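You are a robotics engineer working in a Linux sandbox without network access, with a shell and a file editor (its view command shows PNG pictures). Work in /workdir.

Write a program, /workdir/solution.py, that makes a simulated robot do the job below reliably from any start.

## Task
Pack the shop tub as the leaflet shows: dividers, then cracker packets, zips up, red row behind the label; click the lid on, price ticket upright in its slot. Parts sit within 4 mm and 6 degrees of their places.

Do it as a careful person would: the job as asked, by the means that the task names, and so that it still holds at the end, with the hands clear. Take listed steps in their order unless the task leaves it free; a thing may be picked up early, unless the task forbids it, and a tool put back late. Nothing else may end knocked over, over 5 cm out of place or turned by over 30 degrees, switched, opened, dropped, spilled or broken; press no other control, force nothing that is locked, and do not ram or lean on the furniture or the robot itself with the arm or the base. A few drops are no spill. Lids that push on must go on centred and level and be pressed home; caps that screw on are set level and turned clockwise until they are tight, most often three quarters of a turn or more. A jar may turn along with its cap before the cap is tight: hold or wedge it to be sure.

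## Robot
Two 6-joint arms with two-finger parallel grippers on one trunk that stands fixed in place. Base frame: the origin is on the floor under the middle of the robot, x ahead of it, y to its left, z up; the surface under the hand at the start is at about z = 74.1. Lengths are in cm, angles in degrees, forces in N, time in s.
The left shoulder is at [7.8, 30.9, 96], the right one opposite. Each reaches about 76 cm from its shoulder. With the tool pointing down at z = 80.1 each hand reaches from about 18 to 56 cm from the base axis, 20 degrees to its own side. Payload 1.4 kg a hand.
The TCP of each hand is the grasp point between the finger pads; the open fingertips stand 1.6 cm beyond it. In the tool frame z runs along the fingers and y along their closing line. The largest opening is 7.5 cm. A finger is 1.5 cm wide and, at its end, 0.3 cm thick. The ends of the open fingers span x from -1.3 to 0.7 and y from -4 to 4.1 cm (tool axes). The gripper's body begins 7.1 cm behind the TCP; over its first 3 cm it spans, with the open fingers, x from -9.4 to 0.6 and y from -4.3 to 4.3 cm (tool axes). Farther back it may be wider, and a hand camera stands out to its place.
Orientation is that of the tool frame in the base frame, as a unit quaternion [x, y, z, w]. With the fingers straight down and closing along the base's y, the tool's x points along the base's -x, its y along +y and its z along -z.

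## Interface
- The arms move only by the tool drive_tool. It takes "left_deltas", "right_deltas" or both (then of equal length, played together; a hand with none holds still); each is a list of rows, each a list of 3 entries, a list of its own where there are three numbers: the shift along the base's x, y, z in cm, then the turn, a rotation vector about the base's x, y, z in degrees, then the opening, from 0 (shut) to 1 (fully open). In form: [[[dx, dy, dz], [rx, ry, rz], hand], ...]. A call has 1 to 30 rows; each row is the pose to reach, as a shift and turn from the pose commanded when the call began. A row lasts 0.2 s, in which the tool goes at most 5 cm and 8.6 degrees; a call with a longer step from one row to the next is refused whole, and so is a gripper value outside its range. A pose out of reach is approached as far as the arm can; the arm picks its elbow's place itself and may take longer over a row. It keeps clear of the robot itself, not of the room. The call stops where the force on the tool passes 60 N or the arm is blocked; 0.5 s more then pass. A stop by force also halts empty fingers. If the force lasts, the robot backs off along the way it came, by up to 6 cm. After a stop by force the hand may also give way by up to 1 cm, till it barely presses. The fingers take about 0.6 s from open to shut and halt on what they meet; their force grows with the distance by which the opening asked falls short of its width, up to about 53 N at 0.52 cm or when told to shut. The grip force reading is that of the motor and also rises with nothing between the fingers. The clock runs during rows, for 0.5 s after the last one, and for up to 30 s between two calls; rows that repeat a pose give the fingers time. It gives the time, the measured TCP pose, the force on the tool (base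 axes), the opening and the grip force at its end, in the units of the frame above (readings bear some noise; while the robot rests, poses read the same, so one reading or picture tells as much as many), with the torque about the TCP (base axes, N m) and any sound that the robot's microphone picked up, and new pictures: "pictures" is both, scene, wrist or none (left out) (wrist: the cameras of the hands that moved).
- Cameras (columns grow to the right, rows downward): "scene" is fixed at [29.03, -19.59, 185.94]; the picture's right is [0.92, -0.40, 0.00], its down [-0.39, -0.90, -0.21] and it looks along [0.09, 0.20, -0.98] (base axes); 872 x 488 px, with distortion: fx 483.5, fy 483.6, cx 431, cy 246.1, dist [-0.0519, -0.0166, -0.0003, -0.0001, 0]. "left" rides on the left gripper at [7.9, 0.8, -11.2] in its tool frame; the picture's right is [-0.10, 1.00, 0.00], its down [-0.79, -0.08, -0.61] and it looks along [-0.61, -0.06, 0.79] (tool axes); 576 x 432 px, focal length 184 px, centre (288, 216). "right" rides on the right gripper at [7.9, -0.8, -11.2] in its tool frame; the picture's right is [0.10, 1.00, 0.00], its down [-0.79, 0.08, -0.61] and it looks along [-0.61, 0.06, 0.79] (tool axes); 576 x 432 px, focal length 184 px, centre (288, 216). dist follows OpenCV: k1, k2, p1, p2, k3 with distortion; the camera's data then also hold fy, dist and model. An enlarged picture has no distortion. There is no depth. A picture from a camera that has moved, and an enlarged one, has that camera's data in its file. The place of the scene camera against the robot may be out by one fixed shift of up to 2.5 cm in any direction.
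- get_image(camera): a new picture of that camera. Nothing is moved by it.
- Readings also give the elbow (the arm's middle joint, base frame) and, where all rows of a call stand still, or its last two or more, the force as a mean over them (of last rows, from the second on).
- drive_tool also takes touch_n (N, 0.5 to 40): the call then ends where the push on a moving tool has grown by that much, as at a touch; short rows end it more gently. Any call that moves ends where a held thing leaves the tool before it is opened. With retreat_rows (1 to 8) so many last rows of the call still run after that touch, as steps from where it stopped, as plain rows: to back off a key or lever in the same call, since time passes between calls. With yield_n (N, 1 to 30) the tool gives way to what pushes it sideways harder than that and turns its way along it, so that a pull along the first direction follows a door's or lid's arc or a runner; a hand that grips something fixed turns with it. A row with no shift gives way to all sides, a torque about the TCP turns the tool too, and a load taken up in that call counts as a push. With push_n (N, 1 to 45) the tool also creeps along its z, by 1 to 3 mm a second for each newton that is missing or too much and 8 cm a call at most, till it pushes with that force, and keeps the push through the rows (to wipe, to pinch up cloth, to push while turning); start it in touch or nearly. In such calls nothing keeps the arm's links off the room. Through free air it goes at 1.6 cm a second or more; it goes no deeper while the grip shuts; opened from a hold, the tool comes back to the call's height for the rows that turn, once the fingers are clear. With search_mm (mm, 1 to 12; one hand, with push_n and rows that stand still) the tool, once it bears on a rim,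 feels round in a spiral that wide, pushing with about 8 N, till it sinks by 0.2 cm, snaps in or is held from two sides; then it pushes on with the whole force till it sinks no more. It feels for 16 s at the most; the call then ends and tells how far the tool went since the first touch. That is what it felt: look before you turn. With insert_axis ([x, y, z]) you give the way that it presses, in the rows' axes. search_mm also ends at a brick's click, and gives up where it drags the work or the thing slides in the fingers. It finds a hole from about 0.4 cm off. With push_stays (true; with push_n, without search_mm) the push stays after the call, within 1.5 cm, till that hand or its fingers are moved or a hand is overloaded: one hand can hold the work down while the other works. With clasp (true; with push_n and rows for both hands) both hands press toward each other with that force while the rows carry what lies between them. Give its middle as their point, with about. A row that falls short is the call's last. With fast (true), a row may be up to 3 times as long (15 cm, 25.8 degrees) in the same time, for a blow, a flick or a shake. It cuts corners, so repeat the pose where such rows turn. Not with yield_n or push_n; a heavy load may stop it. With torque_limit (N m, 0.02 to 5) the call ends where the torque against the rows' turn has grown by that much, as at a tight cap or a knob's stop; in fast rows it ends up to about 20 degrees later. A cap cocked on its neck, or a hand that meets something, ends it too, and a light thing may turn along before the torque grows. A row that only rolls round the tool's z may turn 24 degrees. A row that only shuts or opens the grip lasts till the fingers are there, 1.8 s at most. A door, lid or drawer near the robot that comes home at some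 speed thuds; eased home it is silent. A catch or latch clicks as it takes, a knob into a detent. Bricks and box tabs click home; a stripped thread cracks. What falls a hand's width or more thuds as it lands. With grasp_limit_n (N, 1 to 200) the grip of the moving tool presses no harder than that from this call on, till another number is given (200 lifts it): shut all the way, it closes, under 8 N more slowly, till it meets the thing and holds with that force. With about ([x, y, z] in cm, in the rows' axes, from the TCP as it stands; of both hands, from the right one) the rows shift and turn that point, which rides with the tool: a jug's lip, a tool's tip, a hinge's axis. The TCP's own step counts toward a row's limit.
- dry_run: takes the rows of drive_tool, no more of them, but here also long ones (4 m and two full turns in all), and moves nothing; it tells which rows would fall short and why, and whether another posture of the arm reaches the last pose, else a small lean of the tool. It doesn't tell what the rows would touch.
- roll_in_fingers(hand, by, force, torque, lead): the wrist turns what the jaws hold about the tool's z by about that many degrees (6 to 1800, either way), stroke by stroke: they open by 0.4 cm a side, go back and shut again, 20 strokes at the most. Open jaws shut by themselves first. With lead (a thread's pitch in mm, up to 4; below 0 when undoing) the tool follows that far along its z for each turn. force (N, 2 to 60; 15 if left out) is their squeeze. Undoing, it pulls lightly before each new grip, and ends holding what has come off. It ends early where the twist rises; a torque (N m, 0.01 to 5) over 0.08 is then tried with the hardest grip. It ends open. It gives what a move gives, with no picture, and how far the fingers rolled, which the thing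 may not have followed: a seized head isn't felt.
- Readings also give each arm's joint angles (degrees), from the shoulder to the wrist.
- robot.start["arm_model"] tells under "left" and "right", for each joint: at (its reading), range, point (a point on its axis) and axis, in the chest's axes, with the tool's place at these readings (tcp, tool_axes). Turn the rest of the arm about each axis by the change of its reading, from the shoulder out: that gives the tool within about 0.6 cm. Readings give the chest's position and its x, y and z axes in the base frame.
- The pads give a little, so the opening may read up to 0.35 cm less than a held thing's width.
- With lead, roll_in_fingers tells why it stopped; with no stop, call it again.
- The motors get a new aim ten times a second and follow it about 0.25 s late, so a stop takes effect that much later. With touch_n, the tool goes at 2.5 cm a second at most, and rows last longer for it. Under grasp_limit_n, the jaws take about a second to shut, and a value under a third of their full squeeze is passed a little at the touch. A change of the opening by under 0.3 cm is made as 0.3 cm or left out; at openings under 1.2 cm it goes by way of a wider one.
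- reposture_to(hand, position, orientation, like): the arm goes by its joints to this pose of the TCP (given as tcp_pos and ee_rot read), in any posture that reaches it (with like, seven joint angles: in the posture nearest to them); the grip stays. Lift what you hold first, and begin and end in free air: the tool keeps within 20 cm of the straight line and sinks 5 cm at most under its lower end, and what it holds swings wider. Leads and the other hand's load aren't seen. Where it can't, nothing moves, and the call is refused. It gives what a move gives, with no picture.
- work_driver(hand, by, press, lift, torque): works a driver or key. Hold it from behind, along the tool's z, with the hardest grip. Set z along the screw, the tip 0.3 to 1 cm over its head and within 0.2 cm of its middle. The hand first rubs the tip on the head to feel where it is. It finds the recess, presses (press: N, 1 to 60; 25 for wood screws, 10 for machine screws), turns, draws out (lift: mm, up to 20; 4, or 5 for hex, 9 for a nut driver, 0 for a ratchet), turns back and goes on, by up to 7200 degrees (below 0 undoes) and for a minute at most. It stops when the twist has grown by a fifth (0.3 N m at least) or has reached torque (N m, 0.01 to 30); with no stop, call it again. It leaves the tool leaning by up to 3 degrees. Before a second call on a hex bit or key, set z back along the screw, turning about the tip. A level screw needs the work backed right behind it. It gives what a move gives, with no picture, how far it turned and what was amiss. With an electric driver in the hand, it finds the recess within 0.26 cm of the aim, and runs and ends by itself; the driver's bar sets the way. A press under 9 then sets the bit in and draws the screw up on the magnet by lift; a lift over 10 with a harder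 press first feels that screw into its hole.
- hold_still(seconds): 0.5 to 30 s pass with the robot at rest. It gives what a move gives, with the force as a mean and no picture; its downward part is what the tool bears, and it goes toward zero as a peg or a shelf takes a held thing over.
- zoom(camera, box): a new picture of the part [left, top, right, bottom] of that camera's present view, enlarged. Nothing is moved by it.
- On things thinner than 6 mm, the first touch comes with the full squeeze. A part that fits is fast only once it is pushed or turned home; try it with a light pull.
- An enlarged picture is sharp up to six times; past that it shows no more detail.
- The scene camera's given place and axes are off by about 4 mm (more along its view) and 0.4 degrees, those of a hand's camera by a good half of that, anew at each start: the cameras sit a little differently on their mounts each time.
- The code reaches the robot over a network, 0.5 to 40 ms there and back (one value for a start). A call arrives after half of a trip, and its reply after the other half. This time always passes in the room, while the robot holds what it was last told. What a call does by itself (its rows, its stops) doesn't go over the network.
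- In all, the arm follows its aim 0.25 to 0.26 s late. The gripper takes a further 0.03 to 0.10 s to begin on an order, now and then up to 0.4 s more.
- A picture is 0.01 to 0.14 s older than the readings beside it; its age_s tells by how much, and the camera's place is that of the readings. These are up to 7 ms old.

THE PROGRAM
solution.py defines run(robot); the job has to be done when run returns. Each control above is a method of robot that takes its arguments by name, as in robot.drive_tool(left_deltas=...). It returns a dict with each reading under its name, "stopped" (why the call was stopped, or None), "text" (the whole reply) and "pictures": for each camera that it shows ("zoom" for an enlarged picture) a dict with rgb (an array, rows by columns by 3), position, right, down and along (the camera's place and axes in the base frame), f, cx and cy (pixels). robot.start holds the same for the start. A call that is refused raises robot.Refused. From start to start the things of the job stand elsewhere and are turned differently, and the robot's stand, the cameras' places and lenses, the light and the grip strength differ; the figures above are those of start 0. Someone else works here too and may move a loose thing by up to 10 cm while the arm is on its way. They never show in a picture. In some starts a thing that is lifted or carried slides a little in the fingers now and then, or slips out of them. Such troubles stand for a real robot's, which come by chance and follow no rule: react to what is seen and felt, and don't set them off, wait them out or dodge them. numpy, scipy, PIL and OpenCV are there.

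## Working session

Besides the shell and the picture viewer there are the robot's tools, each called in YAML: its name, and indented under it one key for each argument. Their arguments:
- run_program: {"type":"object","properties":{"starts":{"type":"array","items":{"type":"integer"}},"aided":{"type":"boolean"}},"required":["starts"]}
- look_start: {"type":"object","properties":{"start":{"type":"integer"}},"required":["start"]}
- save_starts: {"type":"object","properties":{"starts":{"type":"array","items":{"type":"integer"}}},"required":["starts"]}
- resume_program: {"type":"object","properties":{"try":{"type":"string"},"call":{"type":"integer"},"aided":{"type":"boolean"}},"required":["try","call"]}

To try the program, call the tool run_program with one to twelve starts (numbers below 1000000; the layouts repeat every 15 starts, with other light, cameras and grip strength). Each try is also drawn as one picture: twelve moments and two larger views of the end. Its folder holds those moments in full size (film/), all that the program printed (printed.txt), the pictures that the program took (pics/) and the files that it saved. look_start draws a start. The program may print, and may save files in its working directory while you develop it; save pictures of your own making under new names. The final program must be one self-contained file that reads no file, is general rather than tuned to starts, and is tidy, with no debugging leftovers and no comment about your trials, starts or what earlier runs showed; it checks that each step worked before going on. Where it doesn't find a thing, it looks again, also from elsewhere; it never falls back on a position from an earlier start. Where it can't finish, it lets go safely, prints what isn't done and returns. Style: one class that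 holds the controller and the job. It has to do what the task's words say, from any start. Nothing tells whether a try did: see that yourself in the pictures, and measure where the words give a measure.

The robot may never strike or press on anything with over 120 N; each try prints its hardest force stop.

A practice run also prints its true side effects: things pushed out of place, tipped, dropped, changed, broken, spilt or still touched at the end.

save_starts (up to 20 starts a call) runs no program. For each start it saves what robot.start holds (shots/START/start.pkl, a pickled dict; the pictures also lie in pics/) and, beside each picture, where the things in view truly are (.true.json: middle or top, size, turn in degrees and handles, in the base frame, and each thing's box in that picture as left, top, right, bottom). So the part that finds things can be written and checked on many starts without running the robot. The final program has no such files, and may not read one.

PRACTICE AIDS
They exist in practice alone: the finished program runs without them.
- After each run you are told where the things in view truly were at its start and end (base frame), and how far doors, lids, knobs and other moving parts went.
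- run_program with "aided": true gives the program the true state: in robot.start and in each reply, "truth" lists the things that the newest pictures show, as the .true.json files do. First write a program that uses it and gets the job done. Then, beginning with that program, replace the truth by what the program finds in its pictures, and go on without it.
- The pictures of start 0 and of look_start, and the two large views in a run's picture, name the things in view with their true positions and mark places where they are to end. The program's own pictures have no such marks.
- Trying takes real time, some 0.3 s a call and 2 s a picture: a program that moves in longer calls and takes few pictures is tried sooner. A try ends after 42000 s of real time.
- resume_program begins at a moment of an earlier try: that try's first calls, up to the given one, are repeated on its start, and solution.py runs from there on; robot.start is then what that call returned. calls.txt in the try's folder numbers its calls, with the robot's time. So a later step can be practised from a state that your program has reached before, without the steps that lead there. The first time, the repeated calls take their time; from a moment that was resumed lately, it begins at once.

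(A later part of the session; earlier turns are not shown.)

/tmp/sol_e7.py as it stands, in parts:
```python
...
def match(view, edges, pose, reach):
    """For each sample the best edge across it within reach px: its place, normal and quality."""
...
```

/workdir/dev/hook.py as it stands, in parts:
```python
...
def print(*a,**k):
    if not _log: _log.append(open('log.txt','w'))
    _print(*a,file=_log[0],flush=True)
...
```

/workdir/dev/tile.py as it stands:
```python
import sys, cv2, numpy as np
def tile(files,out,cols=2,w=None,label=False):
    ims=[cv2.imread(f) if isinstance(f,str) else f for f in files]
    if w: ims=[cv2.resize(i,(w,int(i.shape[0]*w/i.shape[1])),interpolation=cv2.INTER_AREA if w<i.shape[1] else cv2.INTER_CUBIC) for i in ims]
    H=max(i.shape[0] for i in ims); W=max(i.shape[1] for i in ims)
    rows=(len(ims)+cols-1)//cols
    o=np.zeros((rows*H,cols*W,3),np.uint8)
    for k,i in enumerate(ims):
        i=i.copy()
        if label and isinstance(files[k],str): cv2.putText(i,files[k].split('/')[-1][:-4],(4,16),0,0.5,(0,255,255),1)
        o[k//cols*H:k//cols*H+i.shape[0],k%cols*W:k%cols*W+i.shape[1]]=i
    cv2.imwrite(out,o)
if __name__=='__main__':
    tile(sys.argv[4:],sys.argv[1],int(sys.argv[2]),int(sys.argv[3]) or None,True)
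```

```bash
cd /workdir && sed -n 1306,1760p solution.py
```

```text
        return None

    def slide(self, arm, stand, goal, grasps, opening):
        """Takes a stand by a wall and slides it to goal, round whatever is in the way."""
        self.park(self.other(arm))
        grasp = self.approach(arm, stand, lambda: self.first_grip(arm, stand, grasps, opening, self.pose(stand), goal),
                              max(12 - grasps[0][2, 3], 5), opening)
        start = self.pose(stand)
        stand.origin = start if stand.origin is None else stand.origin
        if all(self.descend(arm, start @ grasp @ shift(y=aside)) > .5 for aside in (0, .3, -.3, .6, -.6)):
            self.lift(arm, 3, 7)
            return
        detour = next((pose for pose in self.detours(stand, goal) if self.reaches(arm, pose @ grasp)), start)
        self.set_grip(arm, 0, grasp_limit_n=30)
        with suppress(Setback):
            self.glide(arm, *(shift(z=.3) @ pose @ grasp for pose in (start, detour, goal)), goal @ grasp, pace=1.)
        self.set_grip(arm, opening)
        self.assume_standing(stand, self.pose(arm) @ inverse(grasp), 1., 6.)
        self.lift(arm, 3, 9)
        self.locate(arm, stand)

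    def slide_tub(self, goal):
        """Slides the tub by an end wall or by its lid's ridge, with the hand that stands more upright there."""
        tub, options = self.tub, []
        aside, depth = (-.5, -.3) if any(part.wrinkled for part in self.parts_of(tub)) else (0, .7)
        for arm in self.arms:
            grasps = [shift(-arm.side * (TUB.length - .1), v, TUB.height - depth) @ tool(90, pitch)
                      for pitch in range(15, 51, 5) for v in (aside, aside - TUB.row)]
            if self.lid.parent is tub:
                grasps = [shift(z=LID.seat + LID.top) @ tool(flip, pitch) for pitch in (15, 30) for flip in (0, 180)]
            grasp = self.first_grip(arm, tub, grasps, 2.6, shift(1.) @ self.pose(tub), goal)
            if grasp is not None and not self.carried(arm):
                options.append((grasp[2, 2], arm, grasps))
        if not options:
            raise OutOfReach('the tub is out of reach')
        _, arm, grasps = min(options, key=lambda option: option[0])
        self.slide(arm, tub, goal, grasps, 2.6)
        self.locate(self.other(arm), tub)

    def fetch_tub(self):
        """Brings the tub to a place where both hands reach all of it."""
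        if self.site is None:
            self.site = max((on_table(x, y) @ turn(W, -90) for x in (37, 35.5, 34) for y in (-1, 1, -3)),
                            key=lambda pose: min(self.berth(self.tub, pose), 3.5))
        for _ in range(4):
            if self.near(self.tub, self.site, 1.5, 7):
                return
            with suppress(OutOfReach):
                self.slide_tub(self.site)
        raise Setback('the tub could not be brought to the packing place')

    def bring_tub(self, arm, hover, grasp):
        """Slides the tub toward a hand until that can hold a part at hover with ease; tells whether there is room."""
        for back, aside in sorted(product((0, 1.5, 3), range(0, 13, 2)), key=np.linalg.norm):
            site = shift(-back, aside * arm.side) @ NEAR_SITE
            if (self.facing(arm, shift(*3.2 * self.outward(arm, site)) @ site @ hover, grasp) is not None
                    and self.berth(self.tub, site) > 1):
                self.site = site
                self.fetch_tub()
                return True
        return False

    def slide_tray(self, goal):
        """Slides the tray by the front wall of an empty pocket."""
        pockets = [packet.home[1] for packet in self.packets if packet.parent is not self.tray]
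        grasps = [pocket @ shift(u, -1.38, TRAY.height - TRAY.foot - .2) @ tool(flip, pitch)
                  for pocket in pockets for flip, u in ((180, 1.5), (0, -1.5), (0, 0)) for pitch in (15, 25)]
        self.slide(self.right, self.tray, goal, grasps, 1.8)

    def bring_tray(self, packet):
        """Slides the tray as little as it takes to have all its packets within reach, or at least this one."""
        tray, start = self.tray, self.pose(self.tray)
        moves = sorted(product(range(-14, 1, 2), range(-10, 5, 2), (0, -12, 12)),
                       key=lambda move: np.linalg.norm(np.multiply(move, (1, 1.5, .4))))
        goals = [shift(x, y) @ start @ turn(W, angle) for x, y, angle in moves[1:]]
        for wanted, spare in ((self.parts_of(tray), 2.), ([packet], 1.)):
            for goal in goals:
                if (self.berth(tray, goal) > 1.5 and self.berth(tray, start, self.detours(tray, goal)[0], goal) > 1
                        and all(self.least_roll(part, shift(spare) @ goal @ part.base) <= part.rolls
                                for part in wanted[::-1])):
                    return self.slide_tray(goal)
        raise Setback('the %s cannot be brought within reach' % packet.name)

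    def slide_rack(self, goal):
        """Slides the rack by a pair of bars from which the divider is gone."""
        grasps = [shift(0, v, RACK.height - .55) @ tool(flip, pitch, out * roll) @ shift(z=-1.4)
                  for roll, v, pitch in product((0, 5, 10, 15), (2 * RACK.pitch, 0), (15, 25))
                  for flip, out in ((0, 1), (180, -1))]
        self.slide(self.left, self.rack, goal, grasps, 2.1)

    def drag(self, arm, spot, way):
        """Presses the fingertip down from a spot and draws it along; returns the shift that it made."""
        self.glide(arm, spot @ shift(z=-1.5), spot, pace=.8, grasp_limit_n=200)
        self.press(arm, 3)
        start = self.pose(arm)
        self.glide(arm, shift(*way) @ start, pace=.6, wait=1, push_n=3, insert_axis=[0, 0, -1])
        end = self.pose(arm)
        self.glide(arm, end @ shift(z=-1), pace=.6)
        walled_in = self.room(end[None, :3, 3])[0] < -1
        self.lift(arm, *(10, 11) if walled_in else (2, 7))
        return shift(*(end - start)[:2, 3])

    def drag_lid(self, way, spots, opening, tilts):
        """Draws the lid over the table, with the lower fingertip pressed down from one of the spots."""
        arm, lid = self.left, self.lid
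        grasps = [shift(*spot) @ tool(flip, pitch, out * tilt) @ shift(0, -out * opening / 2, -TIP) for tilt in tilts
                  for spot in spots for pitch in (15, 25, 5, 35) for flip, out in ((0, 1), (180, -1))]

        def choose():
            return self.first_grip(arm, lid, grasps, opening, self.pose(lid), shift(*way) @ self.pose(lid))

        grasp = self.approach(arm, lid, choose, 4., opening)
        self.assume_standing(lid, self.drag(arm, self.pose(lid) @ grasp, way) @ self.pose(lid), 1.2, 7.)
        self.locate(arm, lid)

    def bring_lid(self):
        """Draws the lid in until its ridge can be taken, and the rack too where that is in the way."""
        lid, arm = self.lid, self.left
        behind_ridge = 10, [(0, 1.5, LID.top + .5)], 0., range(10, 46, 5)
        in_slot = 6, [(u, .35, LID.top + .5) for u in (0, -2, 2)], 1.55, (54, 58, 62)
        on_top = 6, [(0, -4.5, LID.height + .7)], 0., (45, 50, 55, 60)
        on_rim = 5, [(u, -5.5, LID.height + .5) for u in (0, -4, 4, -8, 8)], 0., (60, 66)
        for _ in range(10):
            pose = self.pose(lid)
            inward = -self.outward(arm, pose)
            ways = np.arange(0, 26.)
            rolls = [self.least_roll(lid, shift(*way * inward) @ pose) for way in ways]
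            free = next((way - 1 for way in ways[1:] if self.berth(lid, shift(*way * inward) @ pose) < 1.2), ways[-1])
            enough, easy = (next((way for way, roll in zip(ways, rolls) if roll <= most), ways[-1])
                            for most in (lid.rolls - 3, 6))
            if rolls[0] <= 9 or (rolls[0] <= lid.rolls and free < 3):
                return
            if free < enough:
                self.slide_rack(shift(*min(easy - free + 1, 12) * inward) @ self.pose(self.rack))
                continue
            for most, *hook in (behind_ridge, in_slot, on_top, on_rim):
                with suppress(OutOfReach):
                    self.drag_lid(min(easy, free, most) * inward, *hook)
                    break
        raise Setback('the lid could not be drawn within reach')

    # ------------------------------------------------------------ taking and setting parts

    def grasps(self, part, pose):
        """The reachable grasps on the top of a part at this pose, those with the least roll first."""
        arm, top = part.arm, shift(z=part.hull[2, 1] + part.bite)
        for roll in range(0, part.rolls + 1, 3):
            for flip in (0, 180)[::arm.side]:
                outward = np.sign((pose @ tool(flip))[:3, 1] @ self.outward(arm, pose))
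                for pitch in (15, 20, 25, 10):
                    grasp = top @ tool(flip, pitch, outward * roll)
                    if (self.reaches(arm, pose @ grasp, shift(z=2) @ pose @ grasp)
                            and self.raised(arm, pose @ grasp, 7) is not None):
                        yield roll, grasp, top @ tool(flip, pitch)

    def least_roll(self, part, pose):
        return next(self.grasps(part, pose), (90,))[0]

    def facing(self, arm, pose, grasp):
        """The way round, of the two that look alike, in which an arm can hold a part at a pose."""
        return next((half for half in (np.eye(4), turn(W, 180)) if self.reaches(arm, pose @ half @ grasp)), None)

    def seize(self, arm, part, grasp, squeeze, widths):
        """Shuts the fingers on a part; opens them again unless they halt within the widths."""
        opening = arm.width
        try:
            self.set_grip(arm, 0, grasp_limit_n=squeeze)
        except Slipped:  # drawn out of the other hand
            self.set_grip(arm, 0)
        if not widths[0] < arm.width < widths[1]:
            self.set_grip(arm, opening)
            return False
        part.grasp, part.settled = grasp, False
        self.assume(part, arm, inverse(grasp), np.zeros(6))
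        self.loosen(part, sigmas((.3, .05, .25), (4, 4, 1) if part.fallen else (.7, 1.2, .7)), grasp)
        return True

    def take(self, part, hover):
        """Takes a standing part by its top, in a way that lets the arm bring it to hover in the tub's frame."""
        arm, stand = part.arm, part.parent or part

        def choose():
            for _, grasp, held in self.grasps(part, self.pose(part)):
                if self.facing(arm, shift(.7) @ self.pose(self.tub) @ hover, held) is not None:
                    part.grasp = held
                    return inverse(self.pose(stand)) @ self.pose(part) @ grasp
            return None

        farthest = shift(z=part.hull[2, 1] + part.bite) @ tool(0, 25)
        if self.facing(arm, shift(1.) @ self.pose(self.tub) @ hover, farthest) is None:
            self.bring_tub(arm, hover, farthest)
        self.park(self.other(arm), part.post)
        for _ in range(2):
            grasp = self.approach(arm, stand, choose, 5., 1.5 if stand is self.tub else part.opening)
            part.source = self.pose(part)
            taken = (self.descend(arm, self.pose(stand) @ grasp) < .45
                     and self.seize(arm, part, part.grasp, part.squeeze, part.widths))
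            self.lift(arm, *(10, 11) if stand is self.tub else (3, 7))
            if taken:
                return
        raise (Setback if stand is part else Slipped)('the %s could not be taken' % part.name)

    def miss(self, part, goal):
        """How far a part is from goal in the tub's frame: at its foot, or at its middle once it is let go."""
        middle = shift(z=part.hull[2, 1] / 2 * (not self.is_arm(part.parent)))
        return np.abs(untwist(inverse(self.pose(self.tub) @ goal @ middle) @ self.pose(part) @ middle))

    def inspect(self, arm, part):
        """Looks at the tub and at a part that the arm is setting into it; counts the cameras that see each."""
        seen = Record(tub=0, part=0)
        for eye in (self.other(arm), arm):
            view = self.photograph(eye, self.extent(self.tub, part), 1.)
            seen.tub += self.track(view, self.tub)
            if not part.wrinkled or self.height(self.pose(part)) > TUB.height - 1:
                seen.part += self.track(view, part)
        return seen

    def sight(self, arm, part):
        """Finds a held part over the tub. A zip is too thin to be felt, so a packet has to be seen."""
        for needed in (1, 2, 2):
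            seen = self.inspect(arm, part)
            if seen.part >= needed:
                return seen
            self.loosen(part, sigmas(.6, 4), part.grasp)
        if part.wrinkled:
            self.assume(part, None, inverse(on_table()) @ part.source, np.zeros(6))
            raise Slipped('the %s has not come with the hand' % part.name)
        return seen

    def bring(self, part, goal, **options):
        return self.glide(part.parent, self.pose(self.tub) @ goal @ inverse(self.in_hand(part)), **options)

    def carry(self, part, hover):
        """Carries a held part to hover in the tub's frame; returns the way round that it faces."""
        arm, tub = part.parent, self.tub
        for _ in range(5):
            self.park(self.other(arm), part.post)
            before, grasp = self.pose(tub), inverse(self.in_hand(part))
            half = self.facing(arm, shift(.3) @ before @ hover, grasp)
            if half is not None:
                self.travel(arm, before @ hover @ half @ grasp)
                self.locate(self.other(arm), tub, part)
                if np.linalg.norm((self.pose(tub) - before)[:2, 3]) < 1.5:
                    return half
                self.fetch_tub()
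            elif not self.bring_tub(arm, hover, grasp):
                self.set_down(arm)
                break
        raise Setback('the %s could not be brought over the tub' % part.name)

    def lower(self, part, place, stages, slack):
        """Lowers a held part, setting it right at each stage; tells whether it got to its place."""
        handedness = turn(W, 180 * (part.grasp[0, 0] < 0))
        for halt in stages:
            goal = place @ handedness @ halt.offset @ handedness
            for _ in range(4):
                self.bring(part, goal, touch_n=8)
                seen = (self.sight if halt is stages[0] else self.inspect)(part.parent, part)
                miss = self.miss(part, goal)
                if miss[2] > .7 or not seen.tub:
                    return False
                if (miss < halt.tolerance).all():
                    break
        self.bring(part, place, touch_n=8, pace=.4)
        return (self.miss(part, place) < slack).all()

    def let_go(self, part, place):
        arm = part.parent
        self.relax(arm)
        self.set_grip(arm, part.release)
        self.assume(part, self.tub, place, sigmas((.15, .1, .3), (1.5, 2, 1)))
        self.lift(arm, 5, 8)
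        self.inspect(arm, part)

    def insert(self, part, place, stages, slack, fasten=lambda arm: True):
        """Sets a part into its place in the tub's frame; where it is stopped, it tries a little aside."""
        hover = shift(z=.5) @ place @ stages[0].offset
        for _ in range(8):
            try:
                if part.fallen and self.recover(part, place, shift(.7) @ NEAR_SITE @ hover, slack):
                    return
                if not self.is_arm(part.parent):
                    self.take(part, hover)
                goal = place @ self.carry(part, hover)
                aside = turn(W, 137.5 * part.stops)[:3, 0] * np.sqrt(part.stops / 3) * stages[1].tolerance[:3]
                if self.lower(part, goal @ shift(*aside), stages, slack) and fasten(part.parent):
                    self.let_go(part, goal)
                    if (self.miss(part, goal) < slack).all():
                        return
                else:
                    self.relax(part.parent)
                    self.bring(part, goal @ stages[0].offset)
                    self.jolt(part)
                    part.stops, part.post = part.stops + 1, FRONT_POST if part.post == SIDE_POST else SIDE_POST
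            except Slipped:
                self.lose(part)
        raise Setback('the %s does not go into its place' % part.name)

    # ------------------------------------------------------------ parts that have fallen

    def lose(self, part):
        """Notes that a part has fallen, and as its source where it was last known."""
        part.fallen, part.shape = True, part.shapes[1]
        if self.pose(part)[0, 3] > NOWHERE[0, 3] / 2:
            part.source = self.pose(part)
        self.assume_standing(part, NOWHERE)

    def laid_flat(self, part, pose):
        middle, level = part.hull.mean(1), turn(W, heading(pose)) @ turn(U, 90 * np.sign(pose[2, 1]))
        return on_table(*apply(pose, middle)[:2]) @ shift(z=part.hull[1, 1]) @ level @ shift(*-middle)

    def assume_fallen(self, part, pose):
        part.source, sigma = pose, sigmas(.12, 1.2)
        if self.lies_flat(part, pose):
            part.source, sigma = self.laid_flat(part, pose), sigmas((.15, .05, .15), (.4, 1.5, .4))
        self.assume(part, None, inverse(on_table()) @ part.source, sigma)

    def look_round(self, arm, part, middle, extent, distance):
        """Pairs of pictures of a place from all sides, each with its camera's pose and what may hide the part."""
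        place, views = shift(middle[0], middle[1] + 1, middle[2] - 3), []
        corners = middle + box_points([(-extent, extent), (-extent, extent), (-3, 3)])
        corners = corners[np.hypot(*(corners - middle).T[:2]) < 1.1 * extent]

        def look(aside):
            self.glide(arm, shift(*-aside * self.outward(arm, self.pose(arm))) @ self.pose(arm), pace=1.2)
            view = self.photograph(arm, corners)
            for stand in (self.tray, self.rack, self.tub):
                self.track(view, stand)
            self.cover(view, part)
            view.eye = self.eye(arm)
            return view

        self.park(self.other(arm), FAR_POST)
        for yaw, pitch, roll in ((65, 10, -20), (20, -12, 0), (0, 22, 0), (-75, 0, 12)):
            if self.overlook(arm, place, yaw, pitch, roll, distance):
                with suppress(Setback):
                    views += [look(0), look(3.5)]
        return views

    def hunt(self, part):
        """Searches for a part round where it was last known, then farther off; a closer look settles each find."""
        last = apply(part.source, part.hull.mean(1))
        places = [(np.r_[last[:2] + aside, ORIGIN[2] + 3], 15)
                  for aside in ((0, 0), (12, 0), (-6, 14), (-6, -14), (14, 20), (14, -20))]
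        for middle, wide in (places[0], (last - 2 * W, 6), *places[1:]):
            enough = .55
            for extent, distance in ((wide, 34), (8.5, 27)):
                self.assume_standing(part, NOWHERE)
                arm = part.arm if abs(middle[1]) < 10 else self.left if middle[1] > 0 else self.right
                found = self.make_out(self.look_round(arm, part, middle, extent, distance), part, middle, extent)
                middle = apply(found.pose, part.hull.mean(1))
                if found.merit < enough:
                    break
                enough = .8 if found.merit < 1 else .68
            else:
                self.assume_fallen(part, found.pose)
                return self.park(arm, FAR_POST)
        raise Setback('the %s has fallen and was not found' % part.name)

    def top_holds(self, part):
        """The ways to take a fallen part by its top. A lying packet's zip is prised up by the lower finger."""
        _, half, height = part.hull[:, 1]
        top, openings = shift(z=height + part.bite), (part.opening - .4, part.widths[1] + .8)
        squeeze, widths = (GENTLE, (-1, 2 * half)) if part.wrinkled else (part.squeeze, part.widths)
        for pitch, flip in product((15, 25, 5, -8), (0, 180)):
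            hold = partial(Record, held=top @ tool(flip, pitch), squeeze=squeeze, widths=widths, top=True, flat=False)
            cost = abs(pitch - 15) / 60
            for narrow, roll in product((0, 1), (0, -10, 10, -20, 20)):
                yield hold(grasp=top @ tool(flip, pitch, roll), opening=openings[narrow], prise=[],
                           cost=cost + narrow / 2 + abs(roll) / 25)
            for side, (roll, more) in product((-1, 1), ((35, .9), (45, 2.6)) * part.wrinkled):
                edge = shift(z=height) @ turn(U, side * roll)
                grasp = edge @ shift(0, -.5 * side, part.bite) @ tool(flip, pitch)
                under = edge @ shift(0, -1.3 * side, part.bite - .35) @ tool(flip, pitch)
                yield hold(grasp=grasp, opening=2., prise=[under, shift(0, -4.5 * side, -.7) @ under], cost=cost + more)

    def side_holds(self, part):
        """The ways to take a fallen part by its faces at another side than its top, or by two sides."""
        length, half, height = part.hull[:, 1]
        hold = partial(Record, top=False, prise=[])
        spots = [(u, w, np.sign(u) * 90) for u in (-length, length) for w in (.27 * height, .5 * height)]
        spots += [(u, 0, 180) for u in ((0, 1.5 - length, length - 1.5) if length > 4 else (0,))]
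        for (u, w, angle), flip, pitch in product(spots, (0, 180), range(-45, 46, 15)):
            grasp = shift(u, 0, w) @ turn(V, angle) @ shift(z=-.3) @ tool(flip, pitch)
            yield hold(grasp=grasp, held=grasp, opening=half + 1.8, widths=(max(half - .1, EMPTY), 2 * half + .4),
                       squeeze=GENTLE if part.wrinkled else part.squeeze, flat=False,
                       cost=1 + part.wrinkled + abs(pitch) / 90)
        if length > 4:
            yaw, width, spots = 0, height, [(u, 0, height / 2) for u in (-4.4, 4.4)]
        else:
            yaw, width, spots = 90, 2 * length, [(0, 0, height * share) for share in (.42, .25, .58)]
        leans = (range(-30, 46, 15), (0, -12, 12)) if part.wrinkled else ((-15, 0, 15), (0,))
        for spot, side, flip, pitch, roll in product(spots, (-90, 90), (0, 180), *leans):
            dip = 0 if part.wrinkled else max(np.sin(pitch * DEG) * TIP_CORNERS)
            face = shift(*spot) @ turn(U, side) @ turn(W, yaw) @ shift(z=dip - .65 * half)
            grasp = face @ tool(flip, pitch, roll) @ shift(z=-TIP)
            yield hold(grasp=grasp, held=grasp, opening=width + 1., widths=(width - 1.2, width + .6),
                       squeeze=20 if length > 4 else 3 - part.wrinkled, flat=not part.wrinkled,
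                       cost=1.2 + part.wrinkled + abs(pitch) / 60 + abs(roll) / 30 + abs(spot[2] - spots[0][2]) / 2)

    def risk(self, part, target, opening):
        """How much a hand at target and its wrist would crowd what is round them, or shut on another thing."""
        points = np.vstack([hand_points(opening, .5), box_points(((-11, 2), (-5, 5), (-26, -12)), 1.5)])
        points = apply(target @ shift(z=-.6), points)
        room = np.minimum(self.room(points, part, exact=True), points[:, 2] - ORIGIN[2])
        jaws = TIP_CORNERS, (-.4 * opening, .4 * opening), (0, TIP + (.2 if opening < 3 else -.5))
        pinched = opening > 0 and (self.room(apply(target, box_points(jaws, .2)), part, exact=True) < 0).any()
        return np.maximum(.3 - room, 0).sum() + 30 * pinched

    def safest(self, part, pose, holds, suits):
        """The hold that is least risky, counting it as a risk if it does not suit: the risk, the arm, the hold."""
        best = np.inf, np.inf, None, None
        for hold, arm in product(sorted(holds, key=lambda hold: hold.cost), self.arms):
            target = pose @ hold.grasp
            if (hold.cost < best[0] and target[2, 2] < -.5 and self.reaches(arm, target, target @ shift(z=-4))
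                    and self.reaches(arm, shift(*self.outward(arm, pose) + 2 * W) @ target)
                    and self.reaches(arm, *(pose @ step for step in hold.prise))):
                risk = self.risk(part, target, hold.opening)
                if hold.cost + risk < best[0] and not suits(arm, hold):
                    risk += 6
                if hold.cost + risk < best[0] and not self.meets_body(arm, target):
                    best = hold.cost + risk, risk, arm, hold
        return best[1:]

    def make_room(self, part):
        """Slides a stand away from a part that has fallen on the table beside it; tells whether there was one."""
        points = apply(self.pose(part), box_points(part.hull, 1.))
        feet = points[points[:, 2] < ORIGIN[2] + .6]

        def gap(stand, pose, spots):
            local = apply(inverse(pose), spots)[:, :2]
            return np.maximum(stand.hull[:2, 0] - local, local - stand.hull[:2, 1]).max(1).min(initial=4.)

        ways = sorted(product(range(-6, 5, 2), range(-6, 7, 2)), key=np.linalg.norm)
        for stand, slide in ((self.tub, self.slide_tub), (self.tray, self.slide_tray), (self.rack, self.slide_rack)):
            start = self.pose(stand)
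            goals = [shift(*way) @ start for way in ways]
            goal = max(goals, key=lambda goal: gap(stand, goal, points) - 9 * (self.berth(stand, goal) < 1))
            if len(feet) and gap(stand, start, feet) > -1 and gap(stand, goal, points) > gap(stand, start, points) + 1:
                with suppress(OutOfReach):
                    slide(goal)
                    return True
        return False

    def nudge(self, part):
        """Draws a fallen part by a fingertip to where it is easier to take; tells whether there is such a place."""
        pose, way = self.pose(part), ZERO
        points, middle = apply(pose, box_points(part.hull, 1.)), apply(pose, part.hull.mean(1))

        def cramp(way):
            far = min(np.hypot(*(middle + way - arm.chain.points[0])[:2]) for arm in self.arms) - 45
            room = self.room(points + way + 3 * W, part, exact=True)
            return np.square(np.maximum(3 - room, 0)).mean() + max(far, 0) / 10

        def suits(arm, tip):
```

```bash
cd /workdir && cat dev/hook.py dev/e1.py dev/tl.sh; sed -n 1100,1130p solution.py
```

```text
# ================================================================ dev hooks
import pickle, time, traceback, os
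np.set_printoptions(precision=2, suppress=True, linewidth=200)
def xyz(T): return np.r_[T[:3,3],heading(T)].round(2)
def six(T):
    e=untwist(T); return np.r_[e[:3],e[3:]/DEG].round(2)
def draw(im,view,shape,pose):
    e=visible(view,shape,pose)
    if not len(e): return
    x,n,sc,_=outline(view,e,pose); y,_,q=match(view,e,pose,3)
    for a,b,m,qq,w,s in zip(x,y,n,q,e[:,WEIGHT],sc):
        t=np.array([-m[1],m[0]])*2; c=(0,255,0) if qq>.3*w and np.linalg.norm(a-b)<max(1.2,.05*s) else (0,0,255)
        cv2.line(im,tuple(((a-t)*16).astype(int)),tuple(((a+t)*16).astype(int)),c,1,cv2.LINE_AA,4)
_print=print; _log=[]
def print(*a,**k):
    if not _log: _log.append(open('log.txt','w'))
    _print(*a,file=_log[0],flush=True)
def say(*a): print(*a); _print(*a)
def reshape(s):
    if hasattr(s,'level'):
        for a in s.arms: s.mean[a.base[2]]-=s.mean[s.level[0]]*(1+s.mean[s.scale[0]])
        J=np.eye(len(s.mean)); J[s.level[0]]=0
        for a in s.arms: J[a.base[2],s.level[0]]=-1
        s.covariance=J@s.covariance@J.T; del s.level
        for p in [s.site]+[getattr(t,'origin',None) for t in s.things]:
            if p is not None: p[2,3]=74
    M={'tub':tub_model,'rack':rack_model,'tray':tray_model,'lid':lid_model,'ticket':ticket_model,'short divider':short_model,'long divider':long_model}; C={}
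    for t in s.things:
        k=t.name if t.name in M else 'p'
        if k=='tub' and t.hull[2,1]>10: t.shape=placed(lid_model(),shift(z=LID.seat),[(-TUB.length,TUB.length,-TUB.width,TUB.width,0,TUB.height)]); continue
        if k not in C: C[k]=M.get(k,packet_model)()
        t.shape=C[k]; t.__dict__.setdefault('fallen',False)
        if k in('ticket','short divider','long divider'): t.shapes=C[k],M[k](False); t.shape=t.shapes[t.fallen]
        else: t.shapes=[t.shape]*2
def addsag(s):
    if not hasattr(s,'leeway'): s.leeway=max(s.pose(s.rack)[1,3],s.pose(s.lid)[1,3],30)+10
    for a in s.arms:
        if not hasattr(a,'sag'): a.sag=s.unknown([1,.6,.5,.5,.4,.4]); a.slots=np.r_[a.slots,a.sag]
class Dev(Packer):
    n=0; verbose=True
    def state(s):
        return {k:v for k,v in s.__dict__.items() if k not in('robot',)}
    def photograph(s,arm,*a,**k):
        v=Packer.photograph(s,arm,*a,**k); s.n+=1; v.n=s.n
        v.im=v.rgb[:,:,::-1].astype(np.uint8); cv2.imwrite('v%03d.png'%s.n,v.im); v.im=np.clip(255*(v.im/255)**.75,0,255).astype(np.uint8)
        st=s.state(); st['covariance']=st['covariance'].astype(np.float64)
        import gzip; pickle.dump((st,arm.name,v.focal,v.centre),gzip.open('v%03d.pkl'%s.n,'wb',1))
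        return v
    def measure(s,view,thing,*a,**k):
        f=Packer.measure(s,view,thing,*a,**k); s._f=f; s._all=getattr(s,'_all',[])[-3:]+[f]; return f
    def track(s,view,thing):
        e0=inverse(s.eye(view.arm))@s.pose(thing); s._all=[]; ok=Packer.track(s,view,thing); A=s._all
        f=s._f if ok else A[0]; s.note(view,thing,f,ok,e0,'JOLT' if ok and f is not A[0] else 'track'); s._all=[]; return ok
    def note(s,view,thing,f,ok,e0,what):
        s.cover(view,thing); draw(view.im,view,s.whole(thing),f.pose); cv2.imwrite('o%03d.jpg'%view.n,view.im)
        f.view=None; s._f=None
        print('  v%03d %s %s %s %s sc %.2f n %.0f sur %.1f d'%(view.n,view.arm.name[0],what,thing.name,'ok' if ok else 'FAIL',f.score,f.agreed,f.surprise),six(inverse(e0)@f.pose),'f %.0f'%view.focal)
    def update(s,arm,thing,found):
        Packer.update(s,arm,thing,found); s._f=found
    def candidate(s,view,thing,*a,**k):
        t=time.time(); f,p=Packer.candidate(s,view,thing,*a,**k); s.note(view,thing,f,True,f.pose,'cand %.1fs %s'%(time.time()-t,xyz(p))); return f,p
    def read(s,reply):
        Packer.read(s,reply); s.now=reply['time_s']
        for a in s.arms: a.gf=reply[a.name+'_finger_force']
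        odd=[l for l in reply.get('text','').split('\n') if l.strip() and not l.startswith(('time_s','left_','right_','chest','heard','stopped','picture')) and 'joints allow' not in l]
        if odd and reply is not s.robot.start: print('#TEXT',' | '.join(odd)[:300])
    def drive(s,arm,path,grip=None,**o):
        if not len(path): return
        goal=forward(arm.chain,path[-1])@arm.rest; r=Packer.drive(s,arm,path,grip,**o)
        if s.verbose: print('t%.1f %s'%(s.now,arm.name[0]),s.pose(arm)[:3,3].round(2),'err',np.r_[arm.reading[:3,3]-goal[:3,3],turn_vector(arm.reading[:3,:3]@goal[:3,:3].T)/DEG].round(2),'w',arm.width,'g',getattr(arm,'gf',0),'F',arm.force,{k:v for k,v in o.items() if k!='insert_axis'} or '',(r or '')[:75],s.heard)
        return r
    def make_out(s,views,part,middle,extent):
        t=time.time(); b=Packer.make_out(s,views,part,middle,extent); F=s.__dict__.pop('fits',[b,b]); i=[x is b for x in F].index(True); mid=lambda p:apply(p,part.hull.mean(1))
        print('# made out',part.name,'v',s.n,mid(b.pose).round(1),'yaw %.0f tilt %.0f'%(heading(b.pose),np.degrees(np.arccos(b.pose[2,2]))),'M %.2f flip %.2f next %.2f'%(b.merit,F[i^1].merit,max([x.merit for x in F if np.linalg.norm(mid(x.pose)-mid(b.pose))>2],default=0)),'%.0fs'%(time.time()-t))
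        for v in views: draw(v.im,v,part.shape,inverse(v.eye)@b.pose); cv2.imwrite('o%03d.jpg'%v.n,v.im)
        V=[Record(rgb=v.rgb.astype(np.uint8),focal=v.focal,centre=v.centre,covers=v.covers,eye=v.eye) for v in views]
        pickle.dump((s.state(),part,middle,extent,V),open('hunt%03d.pkl'%s.n,'wb')); return b
    def safest(s,part,pose,holds,*a):
        t=time.time(); r=Packer.safest(s,part,pose,holds,*a)
        if not np.allclose(pose,s.pose(part)): return r
        print('# safest risk %.1f'%r[0],r[1] and (r[1].name,'cost %.2f op %.1f'%(r[2].cost,r[2].opening),r[2].grasp[:3,3].round(1),'z',(s.pose(part)@r[2].grasp)[:3,2].round(2)),'%.0fs'%(time.time()-t)); return r
    def make_room(s,part):
        r=Packer.make_room(s,part); print('# make_room',r); return r
    def hunt(s,part):
        Packer.hunt(s,part); s.save('hunted%d'%s.robot.calls)
    def lose(s,part):
        say('SLIP at step',getattr(s,'step',0),part.name,'t',s.now,xyz(s.pose(part))); print(traceback.format_exc()); Packer.lose(s,part); s.save('slip%d'%s.robot.calls)
    def debug(s,*a): print(*a)
    def miss(s,part,goal):
        m=Packer.miss(s,part,goal); print('   miss',six(inverse(s.pose(s.tub)@goal)@s.pose(part)),'own',s.mean[part.slots]/sigmas(1,1)); return m
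    def attempt(s,step):
        def logged():
            try: return step()
            except Exception as e: print(traceback.format_exc()); say('SETBACK step',s.step,repr(e)); raise
        return Packer.attempt(s,logged)
    def report(s):
        sd=np.sqrt(np.diag(s.covariance))
        print('scale %.4f %.4f'%(s.mean[s.scale[0]],sd[s.scale[0]]))
        for a in s.arms:
            print(a.name,'off',s.mean[a.offset],sd[a.offset],'sag',s.mean[a.sag],'base',s.mean[a.base],'seat',s.mean[a.seat]/sigmas(1,1),sd[a.seat]/sigmas(1,1))
        for t in (s.tub,s.rack,s.tray,s.lid): print(t.name,xyz(s.pose(t)))
    def save(s,name):
        pickle.dump(s.state(),open(name+'.pkl','wb')); print('SAVED',name,'t',s.now,'call',s.robot.calls)
    @classmethod
    def load(cls,robot,path):
        s=cls.__new__(cls); s.__dict__.update(pickle.load(open(path,'rb'))); s.robot=robot; reshape(s); addsag(s); s.read(robot.start); return s
class Counting:
    def __init__(s,robot): s.r=robot; s.start=robot.start; s.Refused=robot.Refused; s.calls=0
    def __getattr__(s,k):
        def f(**o): s.calls+=1; return getattr(s.r,k)(**o)
        return f
def resume(robot,run,name):
    import re
    s=Dev.load(robot,'/workdir/runs/%s/%s.pkl'%(run,name))
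    m=re.search(r'SAVED %s t \S+ call (\d+)'%name,open('/workdir/runs/%s/log.txt'%run).read()); robot.calls=int(m.group(1)) if m else 0
    return s
def play(s,first=0,last=99):
    for i,(name,step) in enumerate(s.steps()):
        if first<=i<=last:
            print('=== STEP',i,name); s.step=i
            if s.attempt(step) is not None: s.save('fail'); say('GAVE UP at',i,name); break
            s.save('s%02d'%i)
    s.report(); say('done t %.0f pics %d'%(s.now,s.n))
def audit(s):
    T={}
    for c in ('scene','left','right'):
        for t in s.robot.get_image(camera=c).get('truth') or []: T[(t['name'],*np.round(t['centre'],0))]=t
    T=list(T.values()); tub=[t for t in T if t['name']=='shop tub']
    if not tub: return
    tub=tub[0]; k=1+s.mean[s.scale[0]]; B=inverse(shift(*tub['centre'])@turn(W,tub['yaw'])); worst={}
    for t in T:
        p=apply(B,t['centre'])/k+(0,0,TUB.height/2); n=t['name']; yaw=(t['yaw']-tub['yaw']+45)%90-45
        if 'packet' in n: G=[(u*TUB.cell,(list(COLOURS).index(n.split()[0])-1.5)*TUB.row,TUB.floor+4.23) for u in(-1,0,1)]; n='packet'
        elif 'short' in n: G=[(u*TUB.groove,0,TUB.floor+2.65) for u in(-1,1)]
        elif 'long' in n: G=[(0,u*TUB.row,TUB.floor+2.65) for u in(-1,0,1)]
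        elif 'lid' in n: G=[(0,0,LID.seat+LID.top/2)]
        elif 'ticket' in n: G=[(0,0,LID.seat+LID.floor+TICKET.height/2)]
        else: continue
        d=min((p-g for g in G),key=np.linalg.norm); print('  audit',t['name'],d,'yaw %.1f tilt %.1f'%(yaw,t['tilt']))
        w=worst.setdefault(n.split()[-1][:3] if 'div' not in n else 'div',[0,0,0,0]); w[0]+=1; w[1:]=np.maximum(w[1:],(np.linalg.norm(d),abs(yaw),t['tilt']))
    say('AUDIT',' '.join('%s%d %.2f y%.0f t%.0f;'%(n,*w) for n,w in worst.items()))
def run(robot):
    t=time.time(); robot=Counting(robot)
    try: experiment(robot)
    except Exception: print(traceback.format_exc()); say(traceback.format_exc()[-300:])
    say('real %.0f s'%(time.time()-t))
def auto(robot,cls=None):
    import re,glob
    best=None
    for f in sorted(glob.glob('/workdir/runs/*/log.txt')):
        for name,t,c in re.findall(r'SAVED (\w+) t (\S+) call (\d+)',open(f).read()):
            if abs(float(t)-robot.start['time_s'])<3 and os.path.exists(f[:-7]+name+'.pkl'):
                st=pickle.load(open(f[:-7]+name+'.pkl','rb'))
                if 'left' not in st: continue
                d=sum(np.abs(st[a].joints-np.array(robot.start[a+'_joint angles'])[JOINTS]).sum() for a in('left','right'))+abs(float(t)-robot.start['time_s'])*.1
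                if best is None or d<best[0]: best=d,f.split('/')[-2],name
    say('resume',best); s=resume(robot,*best[1:])
    if cls: s.__class__=cls
    fresh=Packer.__new__(Packer); fresh.mean,fresh.covariance=np.zeros(0),np.zeros((0,0)); fresh.left,fresh.right,fresh.things=s.left,s.right,[]; fresh.prepare_job()
    for k,v in fresh.__dict__.items(): s.__dict__.setdefault(k,v)
    for t in s.things:
        f=next(f for f in fresh.things if t.name.endswith(f.name))
        for k,v in f.__dict__.items():
            if k not in t.__dict__ or k in('enough','post','rolls','opening','release','squeeze','bite','widths'): setattr(t,k,v)
    s.resumed=best[2]; return s
def experiment(robot):
    s=Dev(robot); play(s); audit(s)
#!/bin/sh
# log between two times
awk -v a=$2 -v b=$3 '/^t[0-9]/{t=substr($1,2)+0} t>=a&&t<=b' /workdir/runs/$1/log.txt | grep -vE '^(  File|    |Trace|$)|(tray|rack) FAIL' | sed -E 's/ err \[[^]]*\] w/ w/; s/stopped in row/STOP/; s/ +/ /g; s/[{}'"'"']//g; s/ ?thud//g; s/ (red|green|white|orange) packet/ P/; s/grasp_limit_n:/L/; s/ f [0-9]+$//; s/\[ /[/g' | cut -c1-${W:-130}
        return pose[2, 3] - ORIGIN[2]

    # ------------------------------------------------------------ survey

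    def prepare_job(self):
        def upright(length, width, height):
            return -length, length, -width, width, 0, height

        def plate(name, make, length, height):
            return self.new_thing(name, make(), upright(length, PLATE.half, height), enough=.5, arm=self.left,
                                  shapes=(make(), make(False)), wrinkled=False, post=SIDE_POST,
                                  bite=-.3, opening=2.1, widths=(EMPTY, .3), release=1.2, squeeze=200, rolls=9)

        def packet(shape):
            return self.new_thing('packet', shape, upright(PACKET.width, PACKET.half, PACKET.height), enough=.5,
                                  arm=self.right, shapes=(shape, shape), wrinkled=True, post=FRONT_POST,
                                  bite=1., opening=2.4, widths=(-1, .21), release=1., squeeze=12, rolls=6)

        self.tub = self.new_thing('tub', tub_model(), upright(TUB.length, TUB.width, TUB.height), enough=.55)
        self.rack = self.new_thing('rack', rack_model(), (-RACK.length, RACK.length, -8.4, 5.9, 0, RACK.height),
                                   [(0, RACK.pitch), (1.5, 0)], enough=.45)
        self.tray = self.new_thing('tray', tray_model(), upright(10.45, 8.85, TRAY.height),
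                                   [(0, TRAY.row), (TRAY.pitch, 0)], enough=.42)
        self.lid = self.new_thing('lid', lid_model(), upright(LID.length, LID.width, LID.top), arm=self.left,
                                  shapes=[lid_model()] * 2, wrinkled=False, post=SIDE_POST,
                                  bite=.1, opening=3., widths=(1., 2.1), release=2.6, squeeze=200, rolls=21)
        self.ticket = plate('ticket', ticket_model, TICKET.width, TICKET.height)
        self.shorts = [plate('short divider', short_model, PLATE.short, PLATE.height) for _ in range(2)]
        self.longs = [plate('long divider', long_model, PLATE.long, PLATE.height) for _ in range(3)]
        self.packets = [packet(packet_model()) for _ in range(12)]
        for slot, part in enumerate([self.ticket, *self.shorts, *self.longs], -3):
```

```bash
cd /workdir && python3 - <<'E'
import re,glob
for d in sorted(glob.glob('runs/162_*')):
    L=[l.split() for l in open(d+'/calls.txt') if re.match(r'\d',l)]
    t=[float(l[1]) for l in L]
    gaps=[(int(L[i][0]),round(t[i]),round(t[i]-t[i-1],1),L[i][3][:1]) for i in range(1,len(L)) if t[i]-t[i-1]>7.5]
    print(d,len(L),t[-1],gaps)
E
du -sh runs/* | sort -h | tail -30
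```

```text
runs/162_start228 633 1022.3 [(255, 463, 12.5, 'd'), (527, 872, 13.6, 'd'), (540, 896, 7.8, 'd')]
runs/162_start229 620 1034.7 [(521, 905, 10.9, 'd')]
runs/162_start230 531 987.2 []
runs/162_start231 647 1091.0 [(489, 814, 8.8, 'd'), (571, 966, 34.2, 'd'), (592, 1028, 34.1, 'd')]
runs/162_start232 564 910.7 []
runs/162_start233 591 981.5 [(489, 823, 12.6, 'd'), (498, 849, 13.8, 'd'), (508, 874, 8.5, 'd')]
runs/162_start234 681 1177.4 [(540, 962, 11.5, 'd'), (550, 990, 12.8, 'd'), (560, 1016, 8.2, 'd')]
runs/162_start235 583 935.1 [(484, 775, 12.8, 'd'), (496, 802, 12.9, 'd'), (508, 829, 8.7, 'd')]
runs/162_start236 709 1239.9 [(87, 192, 34.1, 'd'), (109, 265, 34.2, 'd'), (165, 408, 34.2, 'd'), (187, 477, 34.1, 'd'), (190, 490, 11.0, 'd')]
runs/162_start237 562 918.1 [(35, 75, 8.3, 'd'), (233, 435, 18.1, 'd'), (490, 816, 9.6, 'd')]
runs/162_start238 557 948.8 [(229, 450, 16.5, 'd'), (494, 860, 9.2, 'd')]
runs/162_start239 548 912.9 []
65M	runs/068_start139
65M	runs/068_start143
65M	runs/068_start151
65M	runs/068_start153
65M	runs/068_start156
67M	runs/132_start178
70M	runs/141_start188
70M	runs/141_start190
74M	runs/132_start180
75M	runs/162_start237
79M	runs/162_start239
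80M	runs/132_start181
83M	runs/068_start142
83M	runs/068_start150
85M	runs/141_start189
85M	runs/162_start232
89M	runs/132_start179
89M	runs/162_start233
90M	runs/162_start238
92M	runs/162_start229
92M	runs/162_start235
93M	runs/162_start230
95M	runs/068_start141
97M	runs/162_start228
98M	runs/068_start144
101M	runs/068_start138
106M	runs/162_start231
107M	runs/162_start236
109M	runs/162_start234
116M	runs/068_start160
```

```bash
cd /workdir && rm -rf runs/068_* runs/132_* && du -sh /workdir && python3 dev/tile.py /tmp/c.png 2 1000 runs/162_start236/film.png runs/162_start234/film.png
```

```text
4.6G	/workdir
```

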